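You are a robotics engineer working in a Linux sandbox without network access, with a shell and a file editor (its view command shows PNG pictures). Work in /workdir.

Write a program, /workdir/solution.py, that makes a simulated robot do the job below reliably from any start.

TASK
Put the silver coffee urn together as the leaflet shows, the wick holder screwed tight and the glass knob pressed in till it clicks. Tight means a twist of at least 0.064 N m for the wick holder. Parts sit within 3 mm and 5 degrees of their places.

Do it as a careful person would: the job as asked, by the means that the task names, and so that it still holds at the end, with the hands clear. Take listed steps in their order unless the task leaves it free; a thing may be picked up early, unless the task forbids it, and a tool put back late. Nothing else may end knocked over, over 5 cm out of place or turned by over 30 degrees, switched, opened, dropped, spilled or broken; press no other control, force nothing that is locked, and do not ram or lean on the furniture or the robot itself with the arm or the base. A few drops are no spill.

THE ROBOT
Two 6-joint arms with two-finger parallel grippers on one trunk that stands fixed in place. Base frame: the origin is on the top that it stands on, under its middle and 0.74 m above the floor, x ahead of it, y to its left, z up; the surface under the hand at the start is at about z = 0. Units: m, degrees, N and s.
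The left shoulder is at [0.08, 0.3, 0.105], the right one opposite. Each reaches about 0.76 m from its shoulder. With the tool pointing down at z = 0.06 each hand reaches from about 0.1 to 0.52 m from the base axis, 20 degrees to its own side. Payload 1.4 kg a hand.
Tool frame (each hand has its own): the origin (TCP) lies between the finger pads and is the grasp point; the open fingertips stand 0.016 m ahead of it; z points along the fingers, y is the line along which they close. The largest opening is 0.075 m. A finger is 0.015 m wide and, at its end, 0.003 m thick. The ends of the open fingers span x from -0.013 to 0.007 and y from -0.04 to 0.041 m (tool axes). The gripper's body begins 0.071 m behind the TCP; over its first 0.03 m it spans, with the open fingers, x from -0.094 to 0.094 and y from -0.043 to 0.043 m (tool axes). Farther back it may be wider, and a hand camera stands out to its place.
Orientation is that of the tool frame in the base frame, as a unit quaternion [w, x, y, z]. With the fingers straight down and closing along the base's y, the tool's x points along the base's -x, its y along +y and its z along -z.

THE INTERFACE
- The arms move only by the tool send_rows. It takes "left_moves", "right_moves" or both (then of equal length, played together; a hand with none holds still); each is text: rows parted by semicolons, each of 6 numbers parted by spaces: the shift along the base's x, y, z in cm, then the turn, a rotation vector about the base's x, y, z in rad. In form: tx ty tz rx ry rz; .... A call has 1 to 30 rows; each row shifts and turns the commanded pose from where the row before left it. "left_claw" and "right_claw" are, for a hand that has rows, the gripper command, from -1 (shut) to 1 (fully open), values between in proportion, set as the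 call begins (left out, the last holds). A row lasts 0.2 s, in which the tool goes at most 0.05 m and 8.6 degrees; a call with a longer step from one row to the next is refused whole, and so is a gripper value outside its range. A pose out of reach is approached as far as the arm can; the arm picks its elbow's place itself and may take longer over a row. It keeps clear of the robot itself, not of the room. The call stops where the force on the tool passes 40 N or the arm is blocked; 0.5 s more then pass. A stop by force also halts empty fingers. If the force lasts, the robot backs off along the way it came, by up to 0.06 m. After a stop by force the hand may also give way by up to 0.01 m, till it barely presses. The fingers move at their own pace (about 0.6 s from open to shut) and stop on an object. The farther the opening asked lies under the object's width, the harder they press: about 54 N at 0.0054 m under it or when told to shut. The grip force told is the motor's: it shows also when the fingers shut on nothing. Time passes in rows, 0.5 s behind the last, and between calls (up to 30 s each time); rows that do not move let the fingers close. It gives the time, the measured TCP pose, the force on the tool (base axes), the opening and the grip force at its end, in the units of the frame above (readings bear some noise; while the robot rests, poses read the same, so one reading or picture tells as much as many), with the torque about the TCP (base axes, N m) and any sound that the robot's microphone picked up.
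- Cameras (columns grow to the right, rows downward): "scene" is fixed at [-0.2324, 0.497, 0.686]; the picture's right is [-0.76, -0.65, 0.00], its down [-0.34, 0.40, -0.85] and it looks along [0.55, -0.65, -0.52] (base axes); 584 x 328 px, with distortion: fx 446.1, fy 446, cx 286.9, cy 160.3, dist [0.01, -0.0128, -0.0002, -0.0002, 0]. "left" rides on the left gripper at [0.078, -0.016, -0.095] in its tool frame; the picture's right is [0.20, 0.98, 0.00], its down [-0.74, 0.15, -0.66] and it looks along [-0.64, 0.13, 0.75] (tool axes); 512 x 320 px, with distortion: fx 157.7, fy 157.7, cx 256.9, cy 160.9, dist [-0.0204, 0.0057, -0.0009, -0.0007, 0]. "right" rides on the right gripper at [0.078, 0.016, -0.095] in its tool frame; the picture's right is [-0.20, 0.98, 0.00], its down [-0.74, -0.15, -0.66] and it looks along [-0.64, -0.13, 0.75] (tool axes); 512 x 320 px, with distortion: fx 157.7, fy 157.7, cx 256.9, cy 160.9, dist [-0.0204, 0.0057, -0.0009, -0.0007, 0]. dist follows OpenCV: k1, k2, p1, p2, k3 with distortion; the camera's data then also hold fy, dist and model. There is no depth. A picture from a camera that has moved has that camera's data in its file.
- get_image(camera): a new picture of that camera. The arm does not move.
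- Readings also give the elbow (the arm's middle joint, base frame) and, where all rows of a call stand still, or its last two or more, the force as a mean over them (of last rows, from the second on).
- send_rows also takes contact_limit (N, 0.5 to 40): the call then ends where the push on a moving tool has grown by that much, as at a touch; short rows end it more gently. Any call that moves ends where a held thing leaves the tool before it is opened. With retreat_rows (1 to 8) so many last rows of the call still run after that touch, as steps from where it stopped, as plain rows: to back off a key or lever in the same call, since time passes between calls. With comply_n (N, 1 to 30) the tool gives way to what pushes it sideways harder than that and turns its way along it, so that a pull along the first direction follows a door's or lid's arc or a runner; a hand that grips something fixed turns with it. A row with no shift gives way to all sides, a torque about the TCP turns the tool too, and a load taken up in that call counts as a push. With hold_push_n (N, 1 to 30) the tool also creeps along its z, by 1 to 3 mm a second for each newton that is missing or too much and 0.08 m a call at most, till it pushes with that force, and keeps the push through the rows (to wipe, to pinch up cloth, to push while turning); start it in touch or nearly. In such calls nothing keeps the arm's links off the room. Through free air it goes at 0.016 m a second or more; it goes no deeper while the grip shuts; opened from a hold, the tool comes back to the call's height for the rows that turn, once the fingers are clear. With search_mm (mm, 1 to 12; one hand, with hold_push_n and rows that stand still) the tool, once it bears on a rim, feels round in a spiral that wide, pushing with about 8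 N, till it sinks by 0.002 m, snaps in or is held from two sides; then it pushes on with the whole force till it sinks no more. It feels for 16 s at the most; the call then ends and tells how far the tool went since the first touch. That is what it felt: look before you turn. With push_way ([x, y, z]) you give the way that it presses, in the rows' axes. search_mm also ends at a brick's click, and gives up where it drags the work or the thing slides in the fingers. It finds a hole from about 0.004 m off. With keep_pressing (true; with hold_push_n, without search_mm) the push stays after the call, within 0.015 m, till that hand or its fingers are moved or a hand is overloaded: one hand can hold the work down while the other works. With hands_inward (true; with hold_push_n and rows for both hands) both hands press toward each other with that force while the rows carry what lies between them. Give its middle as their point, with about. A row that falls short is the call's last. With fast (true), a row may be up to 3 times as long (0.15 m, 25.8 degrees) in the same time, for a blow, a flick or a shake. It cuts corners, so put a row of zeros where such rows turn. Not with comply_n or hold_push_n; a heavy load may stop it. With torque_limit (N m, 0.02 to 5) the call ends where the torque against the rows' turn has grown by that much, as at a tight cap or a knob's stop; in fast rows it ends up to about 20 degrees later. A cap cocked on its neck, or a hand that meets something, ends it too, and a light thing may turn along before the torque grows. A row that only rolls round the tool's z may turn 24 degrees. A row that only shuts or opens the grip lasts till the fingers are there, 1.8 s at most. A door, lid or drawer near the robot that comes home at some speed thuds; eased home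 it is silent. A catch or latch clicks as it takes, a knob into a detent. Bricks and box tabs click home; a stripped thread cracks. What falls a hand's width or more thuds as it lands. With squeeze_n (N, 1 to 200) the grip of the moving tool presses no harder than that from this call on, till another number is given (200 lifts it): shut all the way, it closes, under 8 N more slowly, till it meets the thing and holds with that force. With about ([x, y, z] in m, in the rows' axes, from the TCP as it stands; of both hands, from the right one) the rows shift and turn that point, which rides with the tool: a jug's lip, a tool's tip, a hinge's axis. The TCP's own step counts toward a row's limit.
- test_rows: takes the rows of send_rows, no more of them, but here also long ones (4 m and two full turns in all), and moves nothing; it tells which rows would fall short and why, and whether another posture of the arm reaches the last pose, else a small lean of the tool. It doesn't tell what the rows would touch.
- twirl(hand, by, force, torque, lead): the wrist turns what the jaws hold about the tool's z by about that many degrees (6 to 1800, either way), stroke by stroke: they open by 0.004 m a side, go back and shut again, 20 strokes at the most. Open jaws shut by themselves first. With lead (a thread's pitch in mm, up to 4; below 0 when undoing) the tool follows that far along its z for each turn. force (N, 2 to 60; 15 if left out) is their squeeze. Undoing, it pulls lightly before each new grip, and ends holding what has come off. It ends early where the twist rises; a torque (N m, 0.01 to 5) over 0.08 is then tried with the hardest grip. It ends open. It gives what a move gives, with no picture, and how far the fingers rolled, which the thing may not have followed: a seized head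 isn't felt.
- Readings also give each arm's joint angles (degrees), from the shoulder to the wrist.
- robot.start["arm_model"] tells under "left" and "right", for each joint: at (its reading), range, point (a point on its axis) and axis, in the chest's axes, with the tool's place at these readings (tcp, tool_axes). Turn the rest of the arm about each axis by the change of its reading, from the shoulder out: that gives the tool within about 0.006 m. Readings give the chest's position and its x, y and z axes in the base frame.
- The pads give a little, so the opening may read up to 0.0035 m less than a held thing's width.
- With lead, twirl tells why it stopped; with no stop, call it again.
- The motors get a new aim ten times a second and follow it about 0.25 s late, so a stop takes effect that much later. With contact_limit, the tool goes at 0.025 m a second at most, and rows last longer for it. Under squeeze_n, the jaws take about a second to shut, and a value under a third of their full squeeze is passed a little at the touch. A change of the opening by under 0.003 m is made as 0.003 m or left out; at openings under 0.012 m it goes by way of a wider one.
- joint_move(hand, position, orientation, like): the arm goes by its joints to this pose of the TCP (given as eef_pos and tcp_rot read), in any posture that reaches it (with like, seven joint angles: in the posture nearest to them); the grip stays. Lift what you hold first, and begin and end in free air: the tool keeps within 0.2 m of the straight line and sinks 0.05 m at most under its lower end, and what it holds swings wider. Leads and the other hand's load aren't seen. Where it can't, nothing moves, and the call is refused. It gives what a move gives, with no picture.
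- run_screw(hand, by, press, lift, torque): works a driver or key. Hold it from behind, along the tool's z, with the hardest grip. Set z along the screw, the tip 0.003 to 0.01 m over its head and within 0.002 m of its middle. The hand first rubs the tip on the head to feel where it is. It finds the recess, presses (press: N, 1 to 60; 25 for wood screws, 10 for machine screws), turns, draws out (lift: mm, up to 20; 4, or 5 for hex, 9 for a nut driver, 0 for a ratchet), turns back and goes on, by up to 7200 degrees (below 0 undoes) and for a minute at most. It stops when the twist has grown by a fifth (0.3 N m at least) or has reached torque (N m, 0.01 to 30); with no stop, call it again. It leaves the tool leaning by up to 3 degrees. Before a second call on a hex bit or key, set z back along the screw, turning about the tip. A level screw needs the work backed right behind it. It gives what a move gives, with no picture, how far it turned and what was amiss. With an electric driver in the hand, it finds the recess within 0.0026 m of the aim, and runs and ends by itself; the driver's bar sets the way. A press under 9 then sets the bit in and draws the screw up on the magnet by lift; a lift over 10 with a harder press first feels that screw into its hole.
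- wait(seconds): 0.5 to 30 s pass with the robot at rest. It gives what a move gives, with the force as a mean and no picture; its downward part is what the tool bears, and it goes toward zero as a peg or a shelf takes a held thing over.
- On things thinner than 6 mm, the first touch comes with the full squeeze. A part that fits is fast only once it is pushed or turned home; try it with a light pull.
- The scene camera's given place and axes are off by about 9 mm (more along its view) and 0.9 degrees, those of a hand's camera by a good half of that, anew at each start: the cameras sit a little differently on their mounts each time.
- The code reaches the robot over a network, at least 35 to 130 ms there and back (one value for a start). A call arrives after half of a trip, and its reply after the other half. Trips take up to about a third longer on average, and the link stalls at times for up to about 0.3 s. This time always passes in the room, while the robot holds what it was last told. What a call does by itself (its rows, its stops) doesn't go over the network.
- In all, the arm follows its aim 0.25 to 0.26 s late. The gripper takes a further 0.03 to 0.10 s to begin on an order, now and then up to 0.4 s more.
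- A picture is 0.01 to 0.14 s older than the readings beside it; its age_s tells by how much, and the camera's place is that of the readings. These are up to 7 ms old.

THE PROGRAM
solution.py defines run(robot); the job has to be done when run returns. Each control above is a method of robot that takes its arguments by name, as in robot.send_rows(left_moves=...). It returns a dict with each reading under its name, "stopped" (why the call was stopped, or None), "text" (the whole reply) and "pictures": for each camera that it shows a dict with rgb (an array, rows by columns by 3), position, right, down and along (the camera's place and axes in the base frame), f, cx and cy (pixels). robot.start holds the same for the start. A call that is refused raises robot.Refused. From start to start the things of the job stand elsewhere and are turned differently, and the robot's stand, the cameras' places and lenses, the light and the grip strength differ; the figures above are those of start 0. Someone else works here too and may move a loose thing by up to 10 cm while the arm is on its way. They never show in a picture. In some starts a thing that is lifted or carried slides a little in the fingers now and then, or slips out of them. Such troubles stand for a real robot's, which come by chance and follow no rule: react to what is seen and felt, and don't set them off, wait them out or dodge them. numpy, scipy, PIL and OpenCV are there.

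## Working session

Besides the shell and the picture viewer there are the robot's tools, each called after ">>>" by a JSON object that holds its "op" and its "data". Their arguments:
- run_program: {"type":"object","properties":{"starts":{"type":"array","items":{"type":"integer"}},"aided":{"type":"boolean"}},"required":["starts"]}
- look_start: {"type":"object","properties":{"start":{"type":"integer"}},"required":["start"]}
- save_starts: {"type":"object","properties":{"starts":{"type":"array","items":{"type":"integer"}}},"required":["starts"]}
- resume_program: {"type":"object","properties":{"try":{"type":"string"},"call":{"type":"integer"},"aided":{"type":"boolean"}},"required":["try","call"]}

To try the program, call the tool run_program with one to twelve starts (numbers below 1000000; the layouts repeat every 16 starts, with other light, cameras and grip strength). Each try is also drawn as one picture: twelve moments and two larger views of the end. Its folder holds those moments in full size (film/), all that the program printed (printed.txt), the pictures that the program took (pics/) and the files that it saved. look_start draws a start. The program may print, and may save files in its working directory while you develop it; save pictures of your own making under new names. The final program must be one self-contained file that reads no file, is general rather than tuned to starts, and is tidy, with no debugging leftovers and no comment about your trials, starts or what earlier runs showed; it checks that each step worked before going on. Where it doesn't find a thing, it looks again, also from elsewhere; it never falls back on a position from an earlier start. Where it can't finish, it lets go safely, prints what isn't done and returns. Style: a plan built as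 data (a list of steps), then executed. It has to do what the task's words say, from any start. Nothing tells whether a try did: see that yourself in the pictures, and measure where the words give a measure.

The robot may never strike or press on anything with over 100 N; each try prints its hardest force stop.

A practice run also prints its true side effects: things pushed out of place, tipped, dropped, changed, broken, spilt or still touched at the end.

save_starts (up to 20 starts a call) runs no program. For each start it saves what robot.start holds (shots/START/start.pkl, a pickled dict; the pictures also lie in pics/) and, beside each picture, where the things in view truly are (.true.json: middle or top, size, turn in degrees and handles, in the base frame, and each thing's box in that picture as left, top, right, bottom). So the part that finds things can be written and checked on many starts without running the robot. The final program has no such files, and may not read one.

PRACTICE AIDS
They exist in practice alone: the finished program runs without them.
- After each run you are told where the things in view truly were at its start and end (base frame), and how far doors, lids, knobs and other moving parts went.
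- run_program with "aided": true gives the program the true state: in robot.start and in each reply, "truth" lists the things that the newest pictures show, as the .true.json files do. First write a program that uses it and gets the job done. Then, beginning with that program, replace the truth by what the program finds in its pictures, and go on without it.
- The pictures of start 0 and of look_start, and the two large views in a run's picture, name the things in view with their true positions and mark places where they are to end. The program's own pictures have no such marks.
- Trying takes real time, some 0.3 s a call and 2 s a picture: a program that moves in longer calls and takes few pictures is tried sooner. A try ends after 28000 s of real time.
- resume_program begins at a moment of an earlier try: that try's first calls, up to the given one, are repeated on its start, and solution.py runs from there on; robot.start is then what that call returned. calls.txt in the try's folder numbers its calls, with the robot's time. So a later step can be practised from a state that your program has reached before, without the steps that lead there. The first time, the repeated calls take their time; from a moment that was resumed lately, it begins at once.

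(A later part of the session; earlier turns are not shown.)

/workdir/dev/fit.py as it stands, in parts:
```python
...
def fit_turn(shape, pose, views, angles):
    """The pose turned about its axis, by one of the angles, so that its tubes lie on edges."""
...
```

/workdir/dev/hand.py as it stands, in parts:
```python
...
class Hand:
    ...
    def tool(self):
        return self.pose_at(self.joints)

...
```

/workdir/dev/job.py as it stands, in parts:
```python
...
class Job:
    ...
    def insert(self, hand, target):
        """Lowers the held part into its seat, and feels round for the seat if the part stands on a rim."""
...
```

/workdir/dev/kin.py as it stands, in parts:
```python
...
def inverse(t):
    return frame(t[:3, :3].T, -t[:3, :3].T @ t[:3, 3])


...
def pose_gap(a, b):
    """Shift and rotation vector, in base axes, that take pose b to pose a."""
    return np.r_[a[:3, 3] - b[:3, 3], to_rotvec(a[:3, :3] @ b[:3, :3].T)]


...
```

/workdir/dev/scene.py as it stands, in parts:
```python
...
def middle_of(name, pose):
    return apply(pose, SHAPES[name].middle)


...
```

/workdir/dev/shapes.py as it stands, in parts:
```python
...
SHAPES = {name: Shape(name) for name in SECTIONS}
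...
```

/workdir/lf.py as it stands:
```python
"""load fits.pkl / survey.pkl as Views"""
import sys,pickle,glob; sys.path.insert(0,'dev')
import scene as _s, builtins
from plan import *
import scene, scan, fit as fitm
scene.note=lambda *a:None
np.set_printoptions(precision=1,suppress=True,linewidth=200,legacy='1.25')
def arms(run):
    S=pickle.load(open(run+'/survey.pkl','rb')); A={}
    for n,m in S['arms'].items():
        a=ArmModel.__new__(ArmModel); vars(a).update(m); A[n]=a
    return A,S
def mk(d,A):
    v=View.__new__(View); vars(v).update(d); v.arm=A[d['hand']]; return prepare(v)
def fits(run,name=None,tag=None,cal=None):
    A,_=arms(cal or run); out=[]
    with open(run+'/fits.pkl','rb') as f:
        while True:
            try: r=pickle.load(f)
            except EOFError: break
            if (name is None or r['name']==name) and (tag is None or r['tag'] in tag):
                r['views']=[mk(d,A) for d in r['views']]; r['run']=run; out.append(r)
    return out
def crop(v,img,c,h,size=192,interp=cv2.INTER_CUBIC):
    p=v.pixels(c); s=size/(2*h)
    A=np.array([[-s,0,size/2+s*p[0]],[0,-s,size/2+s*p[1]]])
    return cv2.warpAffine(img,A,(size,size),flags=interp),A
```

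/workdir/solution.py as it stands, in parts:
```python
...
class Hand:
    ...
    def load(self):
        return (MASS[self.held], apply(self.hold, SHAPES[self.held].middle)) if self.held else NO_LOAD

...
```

View /workdir/v/a.png

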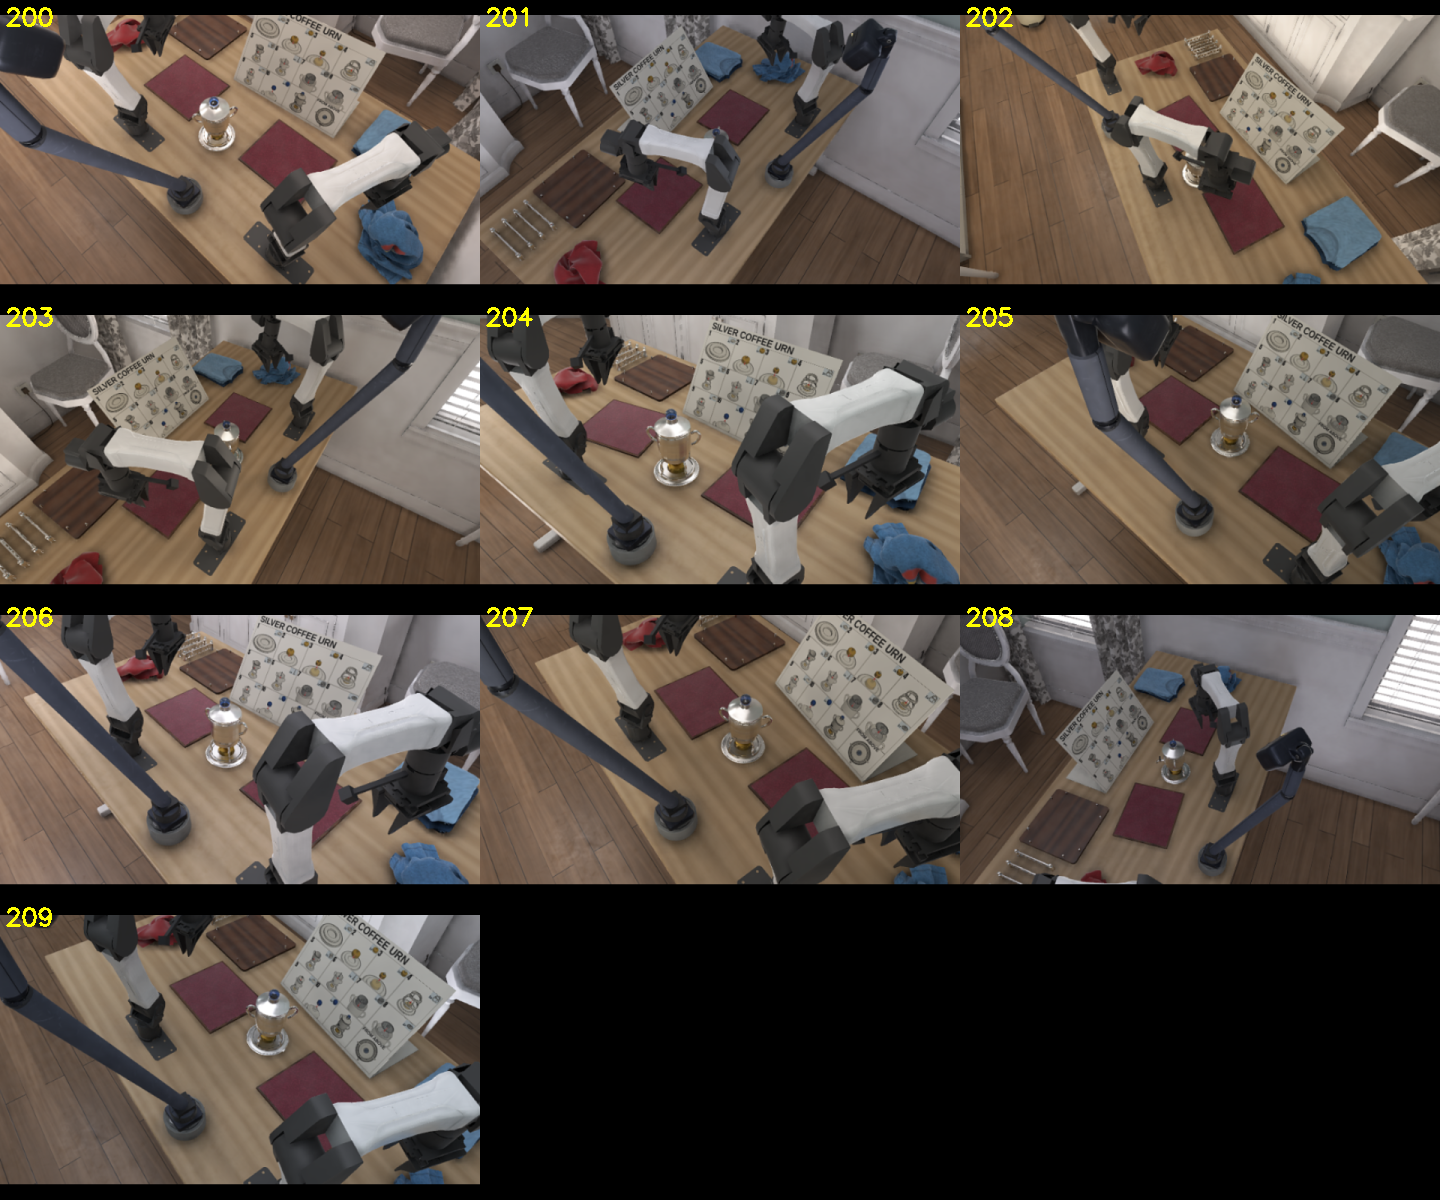

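>>> {"op": "run_program", "data": {"starts": [210,211,212,213,214,215,229,230,231,236]}}

```text
start 210: the program ran to its end; ended at 1001 s after 961 calls; force stops 0; side effects: none; picture: runs/035_start210/film.png
truly, at the start (base frame, m): urn plinth middle [0.216, 0.036, 0.007], turned 178.0 degrees; spirit burner middle [0.225, 0.213, 0.023], turned 136.0 degrees; urn stand middle [0.188, 0.374, 0.036], turned 91.0 degrees; urn pot middle [0.35, 0.289, 0.052], turned 180.0 degrees; pump stem middle [0.362, -0.224, 0.053], turned 26.0 degrees; coffee basket middle [0.344, -0.302, 0.024], turned 68.0 degrees; spreader plate middle [0.245, -0.217, 0.015], turned -90.0 degrees; urn lid middle [0.343, -0.121, 0.025], turned 96.0 degrees; wick holder middle [0.217, 0.284, 0.019], turned 162.0 degrees; pot board middle [0.294, 0.267, 0.004], turned -90.0 degrees; basket board middle [0.305, -0.195, 0.004], turned -90.0 degrees; folded t-shirt middle [0.565, -0.41, 0.031], turned 91.0 degrees; folded t-shirt middle [0.555, -0.414, 0.01], turned 89.0 degrees; napkin holder middle [0.558, 0.42, 0.011], turned -90.0 degrees; sailboat t-shirt middle [0.296, -0.547, 0.032], its own corners (two of the hem, then the upper outer ends) [[0.3, -0.626, 0.001], [0.292, -0.554, 0.001], [0.394, -0.498, 0.001], [0.219, -0.602, 0.001]], the middle of its top edge [0.318, -0.463, 0.005], 21% lying open; urn leaflet middle [0.56, -0.01, 0.133], turned -95.0 degrees
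truly, at the end (base frame, m): urn plinth middle [0.216, 0.036, 0.007], turned 178.0 degrees; spirit burner middle [0.216, 0.035, 0.023], turned -29.0 degrees; urn stand middle [0.215, 0.035, 0.039], turned -39.0 degrees; urn pot middle [0.225, 0.048, 0.107], turned 144.0 degrees; pump stem middle [0.216, 0.035, 0.112], turned 80.0 degrees; coffee basket middle [0.216, 0.035, 0.125], turned 138.0 degrees; spreader plate middle [0.216, 0.035, 0.148], turned -30.0 degrees; urn lid middle [0.215, 0.036, 0.162], turned 126.0 degrees; glass knob middle [0.215, 0.036, 0.186], turned -73.0 degrees; pot board middle [0.294, 0.267, 0.004], turned -90.0 degrees; sailboat t-shirt middle [0.296, -0.547, 0.032], its own corners (two of the hem, then the upper outer ends) [[0.3, -0.626, 0.001], [0.292, -0.554, 0.001], [0.394, -0.498, 0.001], [0.219, -0.602, 0.001]], the middle of its top edge [0.318, -0.463, 0.005], 21% lying open; basket board middle [0.305, -0.195, 0.004], turned -90.0 degrees; red napkin middle [0.315, 0.614, 0.022], its own corners [[0.302, 0.595, 0.001], [0.382, 0.548, 0.009], [0.361, 0.624, 0.041], [0.213, 0.712, 0.001]], 22% lying open; folded t-shirt middle [0.565, -0.41, 0.031], turned 91.0 degrees; napkin holder middle [0.558, 0.42, 0.011], turned -90.0 degrees; folded t-shirt middle [0.555, -0.414, 0.01], turned 89.0 degrees
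the wick holder is tight: 0.14 N m after 880 degrees
place the lid: the lid is not where it was
the knob has clicked in at about 16 N
the urn is put together

start 211: the program ran to its end; ended at 936 s after 830 calls; force stops 0; side effects: none; picture: runs/035_start211/film.png
truly, at the start (base frame, m): urn plinth middle [0.262, 0.094, 0.007], turned -22.0 degrees; spirit burner middle [0.229, 0.235, 0.023], turned -18.0 degrees; urn stand middle [0.208, 0.345, 0.039], turned 100.0 degrees; urn pot middle [0.36, 0.336, 0.052], turned -180.0 degrees; pump stem middle [0.37, -0.23, 0.053], turned -90.0 degrees; coffee basket middle [0.249, -0.1, 0.024], turned -81.0 degrees; spreader plate middle [0.253, -0.199, 0.015], turned 14.0 degrees; urn lid middle [0.355, -0.085, 0.025], turned -90.0 degrees; wick holder middle [0.321, 0.216, 0.019], turned -166.0 degrees; glass knob middle [0.328, -0.161, 0.022], turned 34.0 degrees; pot board middle [0.305, 0.315, 0.004], turned -90.0 degrees; folded t-shirt middle [0.565, -0.36, 0.031], turned 91.0 degrees; folded t-shirt middle [0.555, -0.364, 0.01], turned 89.0 degrees; basket board middle [0.305, -0.145, 0.004], turned -90.0 degrees; sailboat t-shirt middle [0.296, -0.497, 0.032], its own corners (two of the hem, then the upper outer ends) [[0.3, -0.576, 0.001], [0.292, -0.504, 0.001], [0.394, -0.448, 0.001], [0.219, -0.552, 0.001]], the middle of its top edge [0.318, -0.413, 0.005], 21% lying open; napkin holder middle [0.558, 0.47, 0.011], turned -90.0 degrees
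truly, at the end (base frame, m): urn plinth middle [0.262, 0.094, 0.007], turned -22.0 degrees; spirit burner middle [0.261, 0.093, 0.023], turned -23.0 degrees; urn stand middle [0.262, 0.093, 0.039], turned 15.0 degrees; urn pot middle [0.278, 0.098, 0.107], turned 105.0 degrees; pump stem middle [0.262, 0.094, 0.112], turned -32.0 degrees; coffee basket middle [0.263, 0.094, 0.125], turned -67.0 degrees; spreader plate middle [0.263, 0.094, 0.148], turned 50.0 degrees; urn lid middle [0.262, 0.094, 0.162], turned -63.0 degrees; glass knob middle [0.262, 0.094, 0.186], turned 71.0 degrees; pot board middle [0.305, 0.315, 0.004], turned -90.0 degrees; sailboat t-shirt middle [0.296, -0.497, 0.032], its own corners (two of the hem, then the upper outer ends) [[0.3, -0.576, 0.001], [0.292, -0.504, 0.001], [0.394, -0.448, 0.001], [0.219, -0.552, 0.001]], the middle of its top edge [0.318, -0.413, 0.005], 21% lying open; basket board middle [0.305, -0.145, 0.004], turned -90.0 degrees; red napkin middle [0.315, 0.664, 0.022], its own corners [[0.302, 0.645, 0.001], [0.382, 0.598, 0.009], [0.361, 0.674, 0.041], [0.213, 0.762, 0.001]], 22% lying open; folded t-shirt middle [0.565, -0.36, 0.031], turned 91.0 degrees; folded t-shirt middle [0.555, -0.364, 0.01], turned 89.0 degrees; napkin holder middle [0.558, 0.47, 0.011], turned -90.0 degrees
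place the burner: the burner is not where it was
the wick holder is tight: 0.17 N m after 780 degrees
the knob has clicked in at about 16 N
the urn is put together

start 212: the program ran to its end; ended at 911 s after 825 calls; force stops 0; side effects: none; picture: runs/035_start212/film.png
truly, at the start (base frame, m): urn plinth middle [0.265, 0.085, 0.007], turned -90.0 degrees; spirit burner middle [0.205, 0.199, 0.023], turned 123.0 degrees; urn stand middle [0.187, 0.409, 0.036], turned 21.0 degrees; urn pot middle [0.36, 0.336, 0.052], turned -180.0 degrees; pump stem middle [0.399, -0.185, 0.053], turned -32.0 degrees; coffee basket middle [0.257, -0.041, 0.024], turned -24.0 degrees; spreader plate middle [0.211, -0.227, 0.015], turned -71.0 degrees; urn lid middle [0.355, -0.085, 0.025], turned -90.0 degrees; wick holder middle [0.225, 0.273, 0.019], turned -47.0 degrees; glass knob middle [0.282, -0.189, 0.022], turned -111.0 degrees; pot board middle [0.305, 0.315, 0.004], turned -90.0 degrees; folded t-shirt middle [0.565, -0.36, 0.031], turned 91.0 degrees; folded t-shirt middle [0.555, -0.364, 0.01], turned 89.0 degrees; basket board middle [0.305, -0.145, 0.004], turned -90.0 degrees; sailboat t-shirt middle [0.296, -0.497, 0.032], its own corners (two of the hem, then the upper outer ends) [[0.3, -0.576, 0.001], [0.292, -0.504, 0.001], [0.394, -0.448, 0.001], [0.219, -0.552, 0.001]], the middle of its top edge [0.318, -0.413, 0.005], 21% lying open; napkin holder middle [0.558, 0.47, 0.011], turned -90.0 degrees
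truly, at the end (base frame, m): urn plinth middle [0.265, 0.085, 0.007], turned -90.0 degrees; spirit burner middle [0.265, 0.084, 0.023], turned 72.0 degrees; urn stand middle [0.265, 0.085, 0.039], turned -77.0 degrees; urn pot middle [0.28, 0.088, 0.107], turned 106.0 degrees; pump stem middle [0.265, 0.084, 0.112], turned 17.0 degrees; coffee basket middle [0.265, 0.084, 0.125], turned -26.0 degrees; spreader plate middle [0.265, 0.084, 0.148], turned -12.0 degrees; urn lid middle [0.265, 0.084, 0.162], turned -64.0 degrees; glass knob middle [0.265, 0.084, 0.186], turned -83.0 degrees; pot board middle [0.305, 0.315, 0.004], turned -90.0 degrees; sailboat t-shirt middle [0.296, -0.497, 0.032], its own corners (two of the hem, then the upper outer ends) [[0.3, -0.576, 0.001], [0.292, -0.504, 0.001], [0.394, -0.448, 0.001], [0.219, -0.552, 0.001]], the middle of its top edge [0.318, -0.413, 0.005], 21% lying open; basket board middle [0.305, -0.145, 0.004], turned -90.0 degrees; red napkin middle [0.315, 0.664, 0.022], its own corners [[0.302, 0.645, 0.001], [0.382, 0.598, 0.009], [0.361, 0.674, 0.041], [0.213, 0.762, 0.001]], 22% lying open; folded t-shirt middle [0.565, -0.36, 0.031], turned 91.0 degrees; folded t-shirt middle [0.555, -0.364, 0.01], turned 89.0 degrees; napkin holder middle [0.558, 0.47, 0.011], turned -90.0 degrees
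the wick holder is tight: 0.15 N m after 780 degrees
the knob has clicked in at about 19 N
the urn is put together

start 213: the program ran to its end; ended at 954 s after 880 calls; force stops 0; side effects: none; picture: runs/035_start213/film.png
truly, at the start (base frame, m): urn plinth middle [0.238, 0.077, 0.007], turned 38.0 degrees; urn stand middle [0.201, 0.385, 0.039], turned 110.0 degrees; urn pot middle [0.35, 0.338, 0.052], turned -178.0 degrees; pump stem middle [0.376, -0.194, 0.053], turned -76.0 degrees; coffee basket middle [0.243, -0.078, 0.024], turned -91.0 degrees; spreader plate middle [0.192, -0.164, 0.014], turned -123.0 degrees; urn lid middle [0.353, -0.094, 0.025], turned -91.0 degrees; wick holder middle [0.374, 0.236, 0.019], turned -31.0 degrees; glass knob middle [0.297, -0.217, 0.022], turned 38.0 degrees; pot board middle [0.296, 0.314, 0.004], turned -88.0 degrees; folded t-shirt middle [0.565, -0.36, 0.031], turned 91.0 degrees; basket board middle [0.302, -0.154, 0.004], turned -91.0 degrees; folded t-shirt middle [0.555, -0.364, 0.01], turned 89.0 degrees; sailboat t-shirt middle [0.296, -0.497, 0.032], its own corners (two of the hem, then the upper outer ends) [[0.3, -0.576, 0.001], [0.292, -0.504, 0.001], [0.394, -0.448, 0.001], [0.219, -0.552, 0.001]], the middle of its top edge [0.318, -0.413, 0.005], 21% lying open; napkin holder middle [0.558, 0.47, 0.011], turned -90.0 degrees; urn leaflet middle [0.543, 0.051, 0.133], turned -88.0 degrees
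truly, at the end (base frame, m): urn plinth middle [0.238, 0.077, 0.007], turned 38.0 degrees; spirit burner middle [0.238, 0.077, 0.023], turned -52.0 degrees; urn stand middle [0.238, 0.077, 0.039], turned 26.0 degrees; urn pot middle [0.253, 0.083, 0.107], turned 113.0 degrees; pump stem middle [0.238, 0.077, 0.112], turned -32.0 degrees; coffee basket middle [0.239, 0.077, 0.125], turned -78.0 degrees; spreader plate middle [0.238, 0.077, 0.148], turned -66.0 degrees; urn lid middle [0.238, 0.076, 0.162], turned -60.0 degrees; glass knob middle [0.238, 0.076, 0.186], turned 80.0 degrees; pot board middle [0.296, 0.314, 0.004], turned -88.0 degrees; sailboat t-shirt middle [0.296, -0.497, 0.032], its own corners (two of the hem, then the upper outer ends) [[0.3, -0.576, 0.001], [0.292, -0.504, 0.001], [0.394, -0.448, 0.001], [0.219, -0.552, 0.001]], the middle of its top edge [0.318, -0.413, 0.005], 21% lying open; basket board middle [0.302, -0.154, 0.004], turned -91.0 degrees; red napkin middle [0.315, 0.664, 0.022], its own corners [[0.302, 0.645, 0.001], [0.382, 0.598, 0.009], [0.361, 0.674, 0.041], [0.213, 0.762, 0.001]], 22% lying open; folded t-shirt middle [0.565, -0.36, 0.031], turned 91.0 degrees; folded t-shirt middle [0.555, -0.364, 0.01], turned 89.0 degrees; napkin holder middle [0.558, 0.47, 0.011], turned -90.0 degrees
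place the wick holder: the wick holder is not where it was
the wick holder is tight: 0.17 N m after 780 degrees
the knob has clicked in at about 16 N
the urn is put together

start 214: the program ran to its end; ended at 1027 s after 949 calls; force stops 0; side effects: none; picture: runs/035_start214/film.png
truly, at the start (base frame, m): urn plinth middle [0.286, 0.085, 0.007], turned 18.0 degrees; urn stand middle [0.252, 0.369, 0.039], turned -89.0 degrees; urn pot middle [0.358, 0.334, 0.052], turned -179.0 degrees; pump stem middle [0.329, -0.22, 0.053], turned 47.0 degrees; coffee basket middle [0.248, -0.042, 0.024], turned 97.0 degrees; spreader plate middle [0.228, -0.23, 0.015], turned -154.0 degrees; urn lid middle [0.355, -0.085, 0.025], turned -90.0 degrees; wick holder middle [0.309, 0.234, 0.019], turned -89.0 degrees; glass knob middle [0.43, -0.177, 0.014], turned -91.0 degrees; pot board middle [0.303, 0.312, 0.004], turned -89.0 degrees; folded t-shirt middle [0.565, -0.36, 0.031], turned 91.0 degrees; folded t-shirt middle [0.555, -0.364, 0.01], turned 89.0 degrees; basket board middle [0.305, -0.145, 0.004], turned -90.0 degrees; sailboat t-shirt middle [0.296, -0.497, 0.032], its own corners (two of the hem, then the upper outer ends) [[0.3, -0.576, 0.001], [0.292, -0.504, 0.001], [0.394, -0.448, 0.001], [0.219, -0.552, 0.001]], the middle of its top edge [0.318, -0.413, 0.005], 21% lying open; napkin holder middle [0.558, 0.47, 0.011], turned -90.0 degrees; urn leaflet middle [0.565, 0.086, 0.133], turned -88.0 degrees
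truly, at the end (base frame, m): urn plinth middle [0.286, 0.085, 0.007], turned 18.0 degrees; spirit burner middle [0.287, 0.085, 0.023], turned 123.0 degrees; urn stand middle [0.286, 0.084, 0.039], turned -140.0 degrees; urn pot middle [0.299, 0.093, 0.107], turned 127.0 degrees; pump stem middle [0.287, 0.083, 0.112], turned 86.0 degrees; coffee basket middle [0.287, 0.084, 0.125], turned 101.0 degrees; urn lid middle [0.287, 0.084, 0.162], turned -67.0 degrees; glass knob middle [0.287, 0.084, 0.186], turned -109.0 degrees; pot board middle [0.303, 0.312, 0.004], turned -89.0 degrees; sailboat t-shirt middle [0.296, -0.497, 0.032], its own corners (two of the hem, then the upper outer ends) [[0.3, -0.576, 0.001], [0.292, -0.504, 0.001], [0.394, -0.448, 0.001], [0.219, -0.552, 0.001]], the middle of its top edge [0.318, -0.413, 0.005], 21% lying open; basket board middle [0.305, -0.145, 0.004], turned -90.0 degrees; red napkin middle [0.315, 0.664, 0.022], its own corners [[0.302, 0.645, 0.001], [0.382, 0.598, 0.009], [0.361, 0.674, 0.041], [0.213, 0.762, 0.001]], 22% lying open; folded t-shirt middle [0.565, -0.36, 0.031], turned 91.0 degrees; folded t-shirt middle [0.555, -0.364, 0.01], turned 89.0 degrees; napkin holder middle [0.558, 0.47, 0.011], turned -90.0 degrees; urn leaflet middle [0.565, 0.086, 0.133], turned -88.0 degrees
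the wick holder is tight: 0.14 N m after 780 degrees
the knob has clicked in at about 16 N
the urn is put together

start 215: the program ran to its end; ended at 923 s after 890 calls; force stops 0; side effects: none; picture: runs/035_start215/film.png
truly, at the start (base frame, m): urn plinth middle [0.318, 0.09, 0.007], turned -166.0 degrees; spirit burner middle [0.189, 0.207, 0.02], turned 107.0 degrees; urn stand middle [0.255, 0.373, 0.039], turned -90.0 degrees; urn pot middle [0.36, 0.336, 0.052], turned -180.0 degrees; pump stem middle [0.36, -0.165, 0.053], turned 26.0 degrees; coffee basket middle [0.239, -0.052, 0.024], turned 159.0 degrees; spreader plate middle [0.204, -0.159, 0.015], turned -54.0 degrees; urn lid middle [0.343, -0.07, 0.025], turned 88.0 degrees; wick holder middle [0.358, 0.228, 0.019], turned -98.0 degrees; glass knob middle [0.296, -0.21, 0.022], turned 28.0 degrees; pot board middle [0.305, 0.315, 0.004], turned -90.0 degrees; folded t-shirt middle [0.565, -0.36, 0.031], turned 91.0 degrees; folded t-shirt middle [0.555, -0.364, 0.01], turned 89.0 degrees; basket board middle [0.305, -0.145, 0.004], turned -90.0 degrees; sailboat t-shirt middle [0.296, -0.497, 0.032], its own corners (two of the hem, then the upper outer ends) [[0.3, -0.576, 0.001], [0.292, -0.504, 0.001], [0.394, -0.448, 0.001], [0.219, -0.552, 0.001]], the middle of its top edge [0.318, -0.413, 0.005], 21% lying open; napkin holder middle [0.558, 0.47, 0.011], turned -90.0 degrees
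truly, at the end (base frame, m): urn plinth middle [0.318, 0.09, 0.007], turned -166.0 degrees; spirit burner middle [0.317, 0.09, 0.023], turned 39.0 degrees; urn stand middle [0.318, 0.089, 0.039], turned -147.0 degrees; urn pot middle [0.331, 0.1, 0.107], turned 130.0 degrees; pump stem middle [0.319, 0.09, 0.112], turned 59.0 degrees; coffee basket middle [0.319, 0.09, 0.125], turned 163.0 degrees; spreader plate middle [0.319, 0.09, 0.148], turned -26.0 degrees; urn lid middle [0.319, 0.09, 0.162], turned 113.0 degrees; glass knob middle [0.319, 0.09, 0.186], turned 68.0 degrees; pot board middle [0.305, 0.315, 0.004], turned -90.0 degrees; sailboat t-shirt middle [0.296, -0.497, 0.032], its own corners (two of the hem, then the upper outer ends) [[0.3, -0.576, 0.001], [0.292, -0.504, 0.001], [0.394, -0.448, 0.001], [0.219, -0.552, 0.001]], the middle of its top edge [0.318, -0.413, 0.005], 21% lying open; basket board middle [0.305, -0.145, 0.004], turned -90.0 degrees; red napkin middle [0.315, 0.664, 0.022], its own corners [[0.302, 0.645, 0.001], [0.382, 0.598, 0.009], [0.361, 0.674, 0.041], [0.213, 0.762, 0.001]], 22% lying open; folded t-shirt middle [0.565, -0.36, 0.031], turned 91.0 degrees; folded t-shirt middle [0.555, -0.364, 0.01], turned 89.0 degrees; napkin holder middle [0.558, 0.47, 0.011], turned -90.0 degrees
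the wick holder is tight: 0.15 N m after 800 degrees
place the pot: the left arm has stopped: stopped in row 5 (left hand): the held thing left the tool; the commanded pose is now the measured one
the knob has clicked in at about 16 N
the urn is put together

start 229: the program ran to its end; ended at 885 s after 839 calls; force stops 0; side effects: none; picture: runs/035_start229/film.png
truly, at the start (base frame, m): urn plinth middle [0.238, 0.077, 0.007], turned 38.0 degrees; spirit burner middle [0.188, 0.22, 0.022], turned 54.0 degrees; urn stand middle [0.201, 0.385, 0.039], turned 110.0 degrees; urn pot middle [0.35, 0.338, 0.052], turned -178.0 degrees; pump stem middle [0.376, -0.194, 0.053], turned -76.0 degrees; coffee basket middle [0.243, -0.078, 0.024], turned -91.0 degrees; spreader plate middle [0.192, -0.164, 0.014], turned -123.0 degrees; urn lid middle [0.353, -0.094, 0.025], turned -91.0 degrees; wick holder middle [0.374, 0.236, 0.019], turned -31.0 degrees; glass knob middle [0.297, -0.217, 0.022], turned 38.0 degrees; pot board middle [0.296, 0.314, 0.004], turned -88.0 degrees; folded t-shirt middle [0.565, -0.36, 0.031], turned 91.0 degrees; basket board middle [0.302, -0.154, 0.004], turned -91.0 degrees; folded t-shirt middle [0.555, -0.364, 0.01], turned 89.0 degrees; sailboat t-shirt middle [0.296, -0.497, 0.032], its own corners (two of the hem, then the upper outer ends) [[0.3, -0.576, 0.001], [0.292, -0.504, 0.001], [0.394, -0.448, 0.001], [0.219, -0.552, 0.001]], the middle of its top edge [0.318, -0.413, 0.005], 21% lying open; napkin holder middle [0.558, 0.47, 0.011], turned -90.0 degrees
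truly, at the end (base frame, m): urn plinth middle [0.238, 0.077, 0.007], turned 38.0 degrees; spirit burner middle [0.239, 0.077, 0.023], turned -17.0 degrees; urn stand middle [0.238, 0.078, 0.039], turned 16.0 degrees; urn pot middle [0.253, 0.081, 0.107], turned 103.0 degrees; pump stem middle [0.238, 0.077, 0.112], turned -30.0 degrees; coffee basket middle [0.238, 0.078, 0.125], turned -86.0 degrees; spreader plate middle [0.238, 0.078, 0.148], turned -66.0 degrees; urn lid middle [0.237, 0.078, 0.162], turned -59.0 degrees; glass knob middle [0.237, 0.078, 0.186], turned 81.0 degrees; pot board middle [0.296, 0.314, 0.004], turned -88.0 degrees; sailboat t-shirt middle [0.296, -0.497, 0.032], its own corners (two of the hem, then the upper outer ends) [[0.3, -0.576, 0.001], [0.292, -0.504, 0.001], [0.394, -0.448, 0.001], [0.219, -0.552, 0.001]], the middle of its top edge [0.318, -0.413, 0.005], 21% lying open; basket board middle [0.302, -0.154, 0.004], turned -91.0 degrees; red napkin middle [0.315, 0.664, 0.022], its own corners [[0.302, 0.645, 0.001], [0.382, 0.598, 0.009], [0.361, 0.674, 0.041], [0.213, 0.762, 0.001]], 22% lying open; folded t-shirt middle [0.565, -0.36, 0.031], turned 91.0 degrees; folded t-shirt middle [0.555, -0.364, 0.01], turned 89.0 degrees; napkin holder middle [0.558, 0.47, 0.011], turned -90.0 degrees
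the wick holder is tight: 0.14 N m after 760 degrees
the knob has clicked in at about 16 N
the urn is put together

start 230: the program ran to its end; ended at 1055 s after 981 calls; force stops 0; side effects: none; picture: runs/035_start230/film.png
truly, at the start (base frame, m): urn plinth middle [0.286, 0.085, 0.007], turned 18.0 degrees; spirit burner middle [0.224, 0.217, 0.023], turned -178.0 degrees; urn stand middle [0.252, 0.369, 0.039], turned -89.0 degrees; urn pot middle [0.358, 0.334, 0.052], turned -179.0 degrees; pump stem middle [0.329, -0.22, 0.053], turned 47.0 degrees; coffee basket middle [0.248, -0.042, 0.024], turned 97.0 degrees; spreader plate middle [0.228, -0.23, 0.015], turned -154.0 degrees; urn lid middle [0.355, -0.085, 0.025], turned -90.0 degrees; wick holder middle [0.309, 0.234, 0.019], turned -89.0 degrees; glass knob middle [0.43, -0.177, 0.014], turned -91.0 degrees; pot board middle [0.303, 0.312, 0.004], turned -89.0 degrees; folded t-shirt middle [0.565, -0.36, 0.031], turned 91.0 degrees; folded t-shirt middle [0.555, -0.364, 0.01], turned 89.0 degrees; basket board middle [0.305, -0.145, 0.004], turned -90.0 degrees; sailboat t-shirt middle [0.296, -0.497, 0.032], its own corners (two of the hem, then the upper outer ends) [[0.3, -0.576, 0.001], [0.292, -0.504, 0.001], [0.394, -0.448, 0.001], [0.219, -0.552, 0.001]], the middle of its top edge [0.318, -0.413, 0.005], 21% lying open; napkin holder middle [0.558, 0.47, 0.011], turned -90.0 degrees
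truly, at the end (base frame, m): urn plinth middle [0.286, 0.085, 0.007], turned 18.0 degrees; spirit burner middle [0.286, 0.084, 0.023], turned 134.0 degrees; urn stand middle [0.287, 0.085, 0.039], turned -144.0 degrees; urn pot middle [0.301, 0.093, 0.107], turned 123.0 degrees; pump stem middle [0.288, 0.085, 0.112], turned 87.0 degrees; coffee basket middle [0.289, 0.085, 0.125], turned 104.0 degrees; urn lid middle [0.288, 0.085, 0.162], turned -68.0 degrees; glass knob middle [0.288, 0.085, 0.186], turned -148.0 degrees; pot board middle [0.303, 0.312, 0.004], turned -89.0 degrees; sailboat t-shirt middle [0.296, -0.497, 0.032], its own corners (two of the hem, then the upper outer ends) [[0.3, -0.576, 0.001], [0.292, -0.504, 0.001], [0.394, -0.448, 0.001], [0.219, -0.552, 0.001]], the middle of its top edge [0.318, -0.413, 0.005], 21% lying open; basket board middle [0.305, -0.145, 0.004], turned -90.0 degrees; red napkin middle [0.315, 0.664, 0.022], its own corners [[0.302, 0.645, 0.001], [0.382, 0.598, 0.009], [0.361, 0.674, 0.041], [0.213, 0.762, 0.001]], 22% lying open; folded t-shirt middle [0.565, -0.36, 0.031], turned 91.0 degrees; folded t-shirt middle [0.555, -0.364, 0.01], turned 89.0 degrees; napkin holder middle [0.558, 0.47, 0.011], turned -90.0 degrees; urn leaflet middle [0.565, 0.086, 0.133], turned -88.0 degrees
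place the burner: the burner is not where it was
the wick holder is tight: 0.17 N m after 800 degrees
the knob has clicked in at about 16 N
the urn is put together

start 231: the program ran to its end; ended at 968 s after 855 calls; force stops 0; side effects: none; picture: runs/035_start231/film.png
truly, at the start (base frame, m): urn plinth middle [0.318, 0.09, 0.007], turned -166.0 degrees; spirit burner middle [0.189, 0.207, 0.02], turned 107.0 degrees; urn stand middle [0.255, 0.373, 0.039], turned -90.0 degrees; urn pot middle [0.36, 0.336, 0.052], turned -180.0 degrees; pump stem middle [0.36, -0.165, 0.053], turned 26.0 degrees; coffee basket middle [0.239, -0.052, 0.024], turned 159.0 degrees; spreader plate middle [0.204, -0.159, 0.015], turned -54.0 degrees; urn lid middle [0.343, -0.07, 0.025], turned 88.0 degrees; wick holder middle [0.358, 0.228, 0.019], turned -98.0 degrees; glass knob middle [0.296, -0.21, 0.022], turned 28.0 degrees; pot board middle [0.305, 0.315, 0.004], turned -90.0 degrees; folded t-shirt middle [0.565, -0.36, 0.031], turned 91.0 degrees; folded t-shirt middle [0.555, -0.364, 0.01], turned 89.0 degrees; basket board middle [0.305, -0.145, 0.004], turned -90.0 degrees; sailboat t-shirt middle [0.296, -0.497, 0.032], its own corners (two of the hem, then the upper outer ends) [[0.3, -0.576, 0.001], [0.292, -0.504, 0.001], [0.394, -0.448, 0.001], [0.219, -0.552, 0.001]], the middle of its top edge [0.318, -0.413, 0.005], 21% lying open; napkin holder middle [0.558, 0.47, 0.011], turned -90.0 degrees
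truly, at the end (base frame, m): urn plinth middle [0.318, 0.09, 0.007], turned -166.0 degrees; spirit burner middle [0.318, 0.09, 0.023], turned -8.0 degrees; urn stand middle [0.318, 0.089, 0.039], turned -142.0 degrees; urn pot middle [0.33, 0.1, 0.107], turned 131.0 degrees; pump stem middle [0.318, 0.089, 0.112], turned 67.0 degrees; urn lid middle [0.318, 0.09, 0.162], turned 108.0 degrees; glass knob middle [0.318, 0.09, 0.186], turned 67.0 degrees; pot board middle [0.305, 0.315, 0.004], turned -90.0 degrees; sailboat t-shirt middle [0.296, -0.497, 0.032], its own corners (two of the hem, then the upper outer ends) [[0.3, -0.576, 0.001], [0.292, -0.504, 0.001], [0.394, -0.448, 0.001], [0.219, -0.552, 0.001]], the middle of its top edge [0.318, -0.413, 0.005], 21% lying open; basket board middle [0.305, -0.145, 0.004], turned -90.0 degrees; red napkin middle [0.315, 0.664, 0.022], its own corners [[0.302, 0.645, 0.001], [0.382, 0.598, 0.009], [0.361, 0.674, 0.041], [0.213, 0.762, 0.001]], 22% lying open; folded t-shirt middle [0.565, -0.36, 0.031], turned 91.0 degrees; folded t-shirt middle [0.555, -0.364, 0.01], turned 89.0 degrees; napkin holder middle [0.558, 0.47, 0.011], turned -90.0 degrees; gallery rail middle [0.57, 0.63, 0.021], turned 0.0 degrees
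the wick holder is tight: 0.18 N m after 780 degrees
the knob has clicked in at about 16 N
the urn is put together

start 236: the program ran to its end; ended at 1104 s after 1002 calls; force stops 0; side effects: none; picture: runs/035_start236/film.png
truly, at the start (base frame, m): urn plinth middle [0.232, 0.083, 0.007], turned -75.0 degrees; spirit burner middle [0.221, 0.216, 0.023], turned -171.0 degrees; urn stand middle [0.214, 0.387, 0.039], turned -77.0 degrees; urn pot middle [0.325, 0.375, 0.052], turned -167.0 degrees; pump stem middle [0.37, -0.23, 0.053], turned -90.0 degrees; coffee basket middle [0.245, -0.07, 0.024], turned -90.0 degrees; spreader plate middle [0.196, -0.174, 0.014], turned -172.0 degrees; urn lid middle [0.349, -0.13, 0.025], turned -180.0 degrees; wick holder middle [0.288, 0.233, 0.019], turned 113.0 degrees; glass knob middle [0.127, -0.226, 0.014], turned -125.0 degrees; pot board middle [0.276, 0.341, 0.004], turned -77.0 degrees; folded t-shirt middle [0.565, -0.36, 0.031], turned 91.0 degrees; folded t-shirt middle [0.555, -0.364, 0.01], turned 89.0 degrees; basket board middle [0.305, -0.145, 0.004], turned -90.0 degrees; sailboat t-shirt middle [0.296, -0.497, 0.032], its own corners (two of the hem, then the upper outer ends) [[0.3, -0.576, 0.001], [0.292, -0.504, 0.001], [0.394, -0.448, 0.001], [0.219, -0.552, 0.001]], the middle of its top edge [0.318, -0.413, 0.005], 21% lying open; napkin holder middle [0.558, 0.47, 0.011], turned -90.0 degrees
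truly, at the end (base frame, m): urn plinth middle [0.232, 0.083, 0.007], turned -75.0 degrees; spirit burner middle [0.232, 0.083, 0.023], turned 15.0 degrees; urn stand middle [0.232, 0.083, 0.039], turned -157.0 degrees; urn pot middle [0.247, 0.09, 0.107], turned 117.0 degrees; pump stem middle [0.233, 0.082, 0.112], turned -33.0 degrees; coffee basket middle [0.234, 0.082, 0.125], turned -70.0 degrees; spreader plate middle [0.233, 0.083, 0.148], turned -109.0 degrees; urn lid middle [0.232, 0.083, 0.162], turned -138.0 degrees; glass knob middle [0.232, 0.083, 0.186], turned -37.0 degrees; pot board middle [0.276, 0.341, 0.004], turned -77.0 degrees; sailboat t-shirt middle [0.296, -0.497, 0.032], its own corners (two of the hem, then the upper outer ends) [[0.3, -0.576, 0.001], [0.292, -0.504, 0.001], [0.394, -0.448, 0.001], [0.219, -0.552, 0.001]], the middle of its top edge [0.318, -0.413, 0.005], 21% lying open; basket board middle [0.305, -0.145, 0.004], turned -90.0 degrees; red napkin middle [0.315, 0.664, 0.022], its own corners [[0.302, 0.645, 0.001], [0.382, 0.598, 0.009], [0.361, 0.674, 0.041], [0.213, 0.762, 0.001]], 22% lying open; folded t-shirt middle [0.565, -0.36, 0.031], turned 91.0 degrees; folded t-shirt middle [0.555, -0.364, 0.01], turned 89.0 degrees; napkin holder middle [0.558, 0.47, 0.011], turned -90.0 degrees
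the wick holder is tight: 0.17 N m after 920 degrees
the knob has clicked in at about 19 N
the urn is put together
```

```bash
cd /workdir; cmp solution.py final_v1.py && echo same
python3 - <<'E'
import glob,cv2,numpy as np
ims=[]
for r in sorted(glob.glob('runs/035_*')):
    im=cv2.imread(sorted(glob.glob(r+'/film/11_*'))[0]); im=cv2.resize(im,(480,300),interpolation=cv2.INTER_AREA); cv2.putText(im,r[-3:],(5,25),0,.8,(0,255,255),2); ims.append(im)
ims+=[0*ims[0]]*2
cv2.imwrite('v/a.png',np.vstack([np.hstack(ims[k:k+3]) for k in range(0,12,3)]))
E
cat > /tmp/t.py <<'E'
import pickle,glob,numpy as np,os
T={'stand':'urn stand','pot':'urn pot'}
for r in sorted(glob.glob('runs/027_*')+glob.glob('runs/030_*')):
    if not os.path.exists(r+'/fits.pkl'): continue
    out={'stand':[],'pot':[]}
    with open(r+'/fits.pkl','rb') as f:
        while True:
            try: d=pickle.load(f)
            except EOFError: break
            if d['tag']=='inspect' and d['name'] in T and T[d['name']] in d['truth']:
                t=d['truth'][T[d['name']]]; p=d['pose']; y=np.degrees(np.arctan2(p[1,0],p[0,0]))
                out[d['name']].append('%5.1f(%4d)'%((y-t['yaw']+45)%90-45,t['yaw']))
    print(r[-3:],'stand',*out['stand'][:3],' pot',*out['pot'][:3])
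E
python3 /tmp/t.py
```

```text
same
112 stand   1.0( -82)   0.1(-151)  pot   1.0(-172)   1.9( 115)
113 stand  -0.5( -33)   1.2(-129)  pot  -1.6( 180)  -1.3( 148)  -0.7( 148)
114 stand   2.5(  91)  -0.5( -34)  pot  -0.1( 180)   0.9( 143)
116 stand   0.9(  21)   1.0( -80)  pot   0.4( 180)   1.2( 104)
117 stand   0.9( 110)   0.7(  23)  pot  -0.4(-178)  -0.7( 112)
119 stand  -1.1( -90)  -0.3(-140)  pot  -1.3(-180)  -1.1( 133)
124 stand   0.9( -77)   0.1(-143)  pot  -0.4(-167)   0.4( 132)
128 stand   0.7( -82)   3.5(-143)  pot   1.6(-172)   2.0( 127)
129 stand   0.8( -33)  -2.0(-130)  pot  -1.1(-180)  -2.1( 144)
130 stand   1.4(  91)   1.6( -39)  pot  -0.2( 180)   0.5( 145)
131 stand   0.3( 100)   0.2(  18)  pot  -0.1(-180)   0.4( 107)
132 stand   0.6(  21)   1.7( -75)  pot   0.5( 180)   1.5( 106)
134 stand  pot
136 stand  -0.6(  76)  -0.5( -43)  pot  -1.2(-179)  -0.6( 142)
138 stand   1.6( -83)   0.4(-168)  pot   0.9(-173)   0.1(  99)
140 stand   0.1( -77)   1.4(-156)  pot  -0.4(-167)   0.0( 118)
141 stand  -0.7( -90)  -0.2(-135)  pot  -0.7( 180)   0.3( 132)
```

View /workdir/v/a.png

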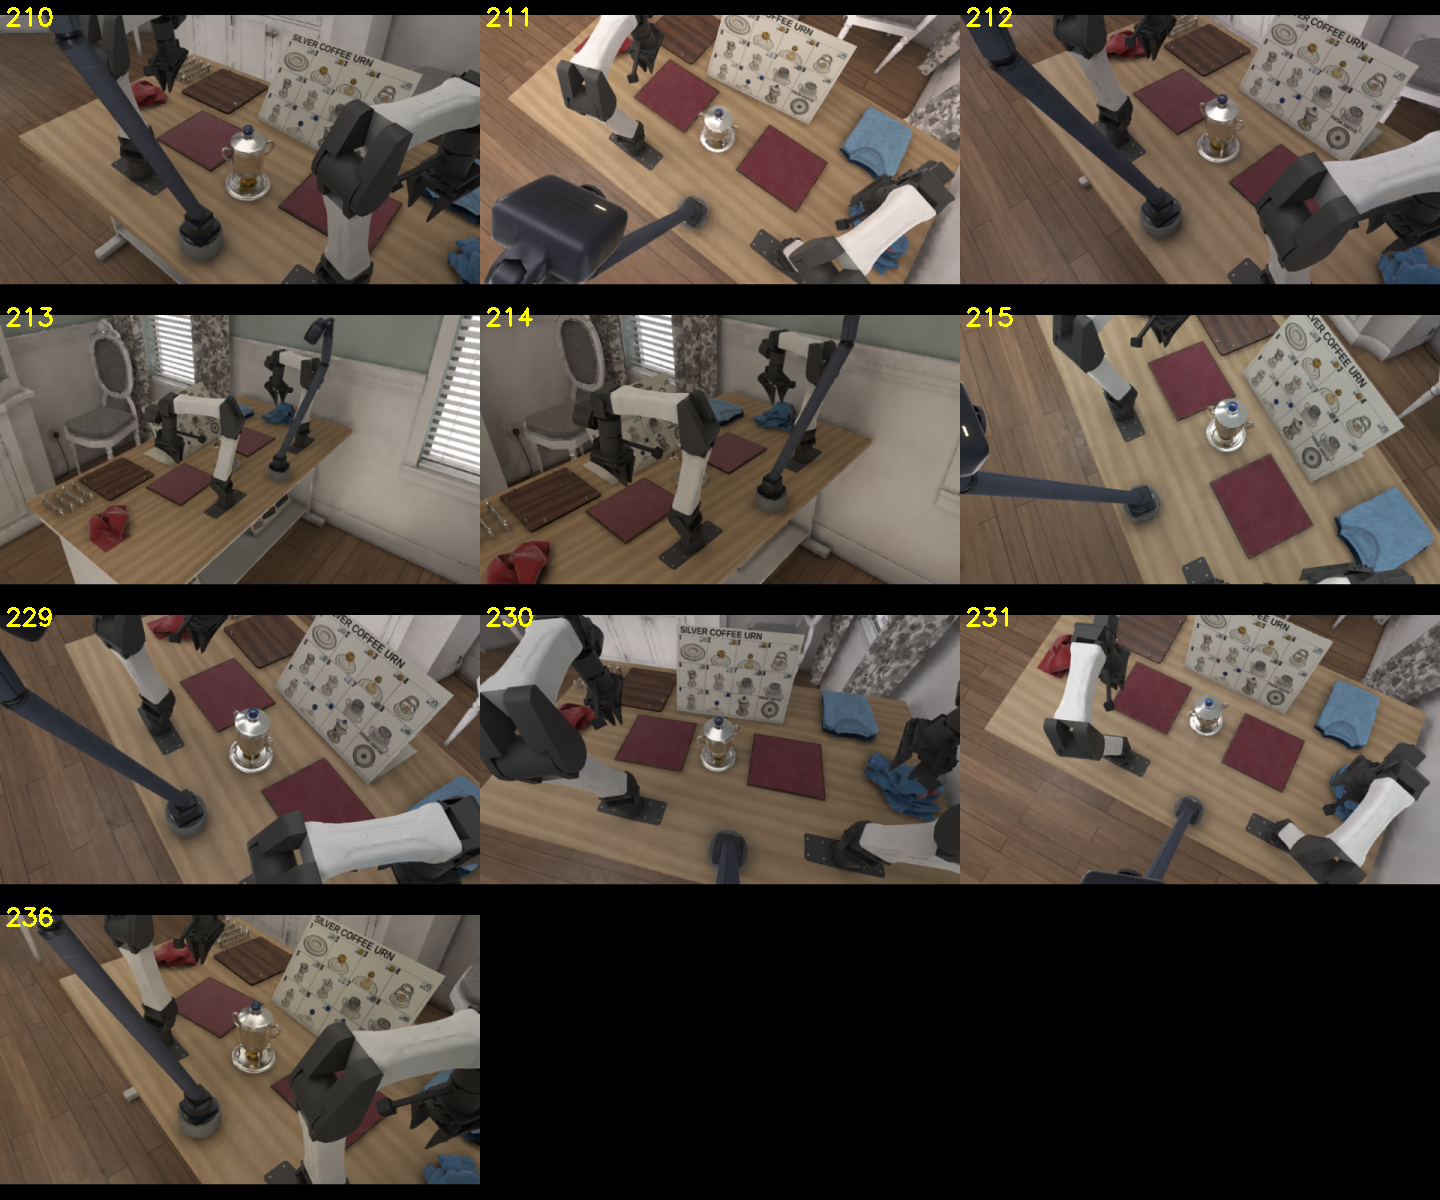

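```bash
cd /workdir; cat > /tmp/t.py <<'E'
import sys; sys.path.insert(0,'/workdir')
from lf import *
import os
def yaw(p): return np.degrees(np.arctan2(p[1,0],p[0,0]))
def m90(a): return (a+45)%90-45
for r in sorted(glob.glob('runs/027_*')+glob.glob('runs/030_*')):
    if not os.path.exists(r+'/fits.pkl'): continue
    R=fits(r,'pot',('held','inspect')); H=[d for d in R if d['tag']=='held']; I=[d for d in R if d['tag']=='inspect' and H and d['call']>H[0]['call']]
    if not I: continue
    t=I[0]['truth']; true=m90(t['urn pot']['yaw']-t['urn stand']['yaw']); est=m90(yaw(I[0]['pose'])-yaw(I[0]['poses']['stand']))
    out=[]
    for d in H[:3]:
        v=d['views'][0]; w=v.tool@d['pose']; f=fit_turn(SHAPES['pot'],w,[v],range(-10,11,2)); out.append(yaw(inverse(w)@f))
    g=pose_gap(H[-1]['pose'],H[0]['before']); mid=lambda p:middle_of('pot',p)*1000
    print(r[-3:],'true %4.0f est %5.1f'%(true,est),'side',np.sign(H[0]['pose'][1,3]),'shift',mid(H[-1]['pose'])-mid(H[0]['before']),np.degrees(g[3:]),'held turn',np.array(out))
E
python3 /tmp/t.py | cut -c1-170
```

```text
112 true   -4 est  -2.2 side 1.0 shift [-2.5 -0.   0.2] [-0.8  0.   0.3] held turn [-5.  -2.5 -2.5]
113 true    7 est   4.5 side -1.0 shift [-2.4  0.4 -0.4] [1.  1.4 0.6] held turn [4.  4.  4.5]
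114 true   -3 est  -1.6 side 1.0 shift [-2.2 -0.1  0.8] [-0.5 -0.1  0.2] held turn [-2. -2. -2.]
116 true    4 est   4.2 side -1.0 shift [-2.4  0.7  0.1] [ 0.6  0.  -0.3] held turn [3.  8.  4.5]
117 true   -1 est  -2.5 side 1.0 shift [-2.   0.1  0.9] [-0.5  0.1  0.2] held turn [-1.5 -1.5 -2. ]
119 true    3 est   2.2 side -1.0 shift [2.2 0.3 4.6] [0.1 2.  0. ] held turn [1.5 1.5 1.5]
124 true    5 est   5.3 side -1.0 shift [-2.8  0.   0.6] [ 0.6  0.5 -0.2] held turn [5.5 5.  4. ]
128 true    0 est  -1.5 side 1.0 shift [-1.2 -1.3 -0.5] [-0.3  0.2  0.2] held turn [-2.  -0.5 -2.5]
129 true    4 est   3.8 side -1.0 shift [-2.8 -0.6  1.1] [-0.9 -2.3  0.3] held turn [5. 3. 3.]
130 true    4 est   2.9 side -1.0 shift [-0.8 -0.1 -0.5] [ 1.7  2.  -0.7] held turn [2.  2.5 1.5]
131 true   -1 est  -0.8 side 1.0 shift [-1.7 -0.3  0.7] [-0.4  0.   0.3] held turn [-2.  -0.5 -1.5]
132 true    1 est   0.8 side 1.0 shift [-1.  -0.4 -0.5] [-0.8  0.   0.3] held turn [-0.   0.5 -0. ]
136 true    5 est   5.0 side -1.0 shift [-2.1  0.5  0.7] [-0.2  0.9  0. ] held turn [5.5 5.  4.5]
138 true   -3 est  -3.2 side 1.0 shift [-2.6 -0.6  0.8] [ 0.9 -0.8 -0.3] held turn [-4.5 -5.5 -6. ]
140 true    4 est   2.7 side -1.0 shift [-1.5  1.  -0.5] [ 0.9  0.1 -0.4] held turn [2.5 2.5 2.5]
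141 true   -3 est  -2.4 side 1.0 shift [-2.7 -1.6  0.7] [ 0.4  0.5 -0.1] held turn [-3. -2. -1.]
```

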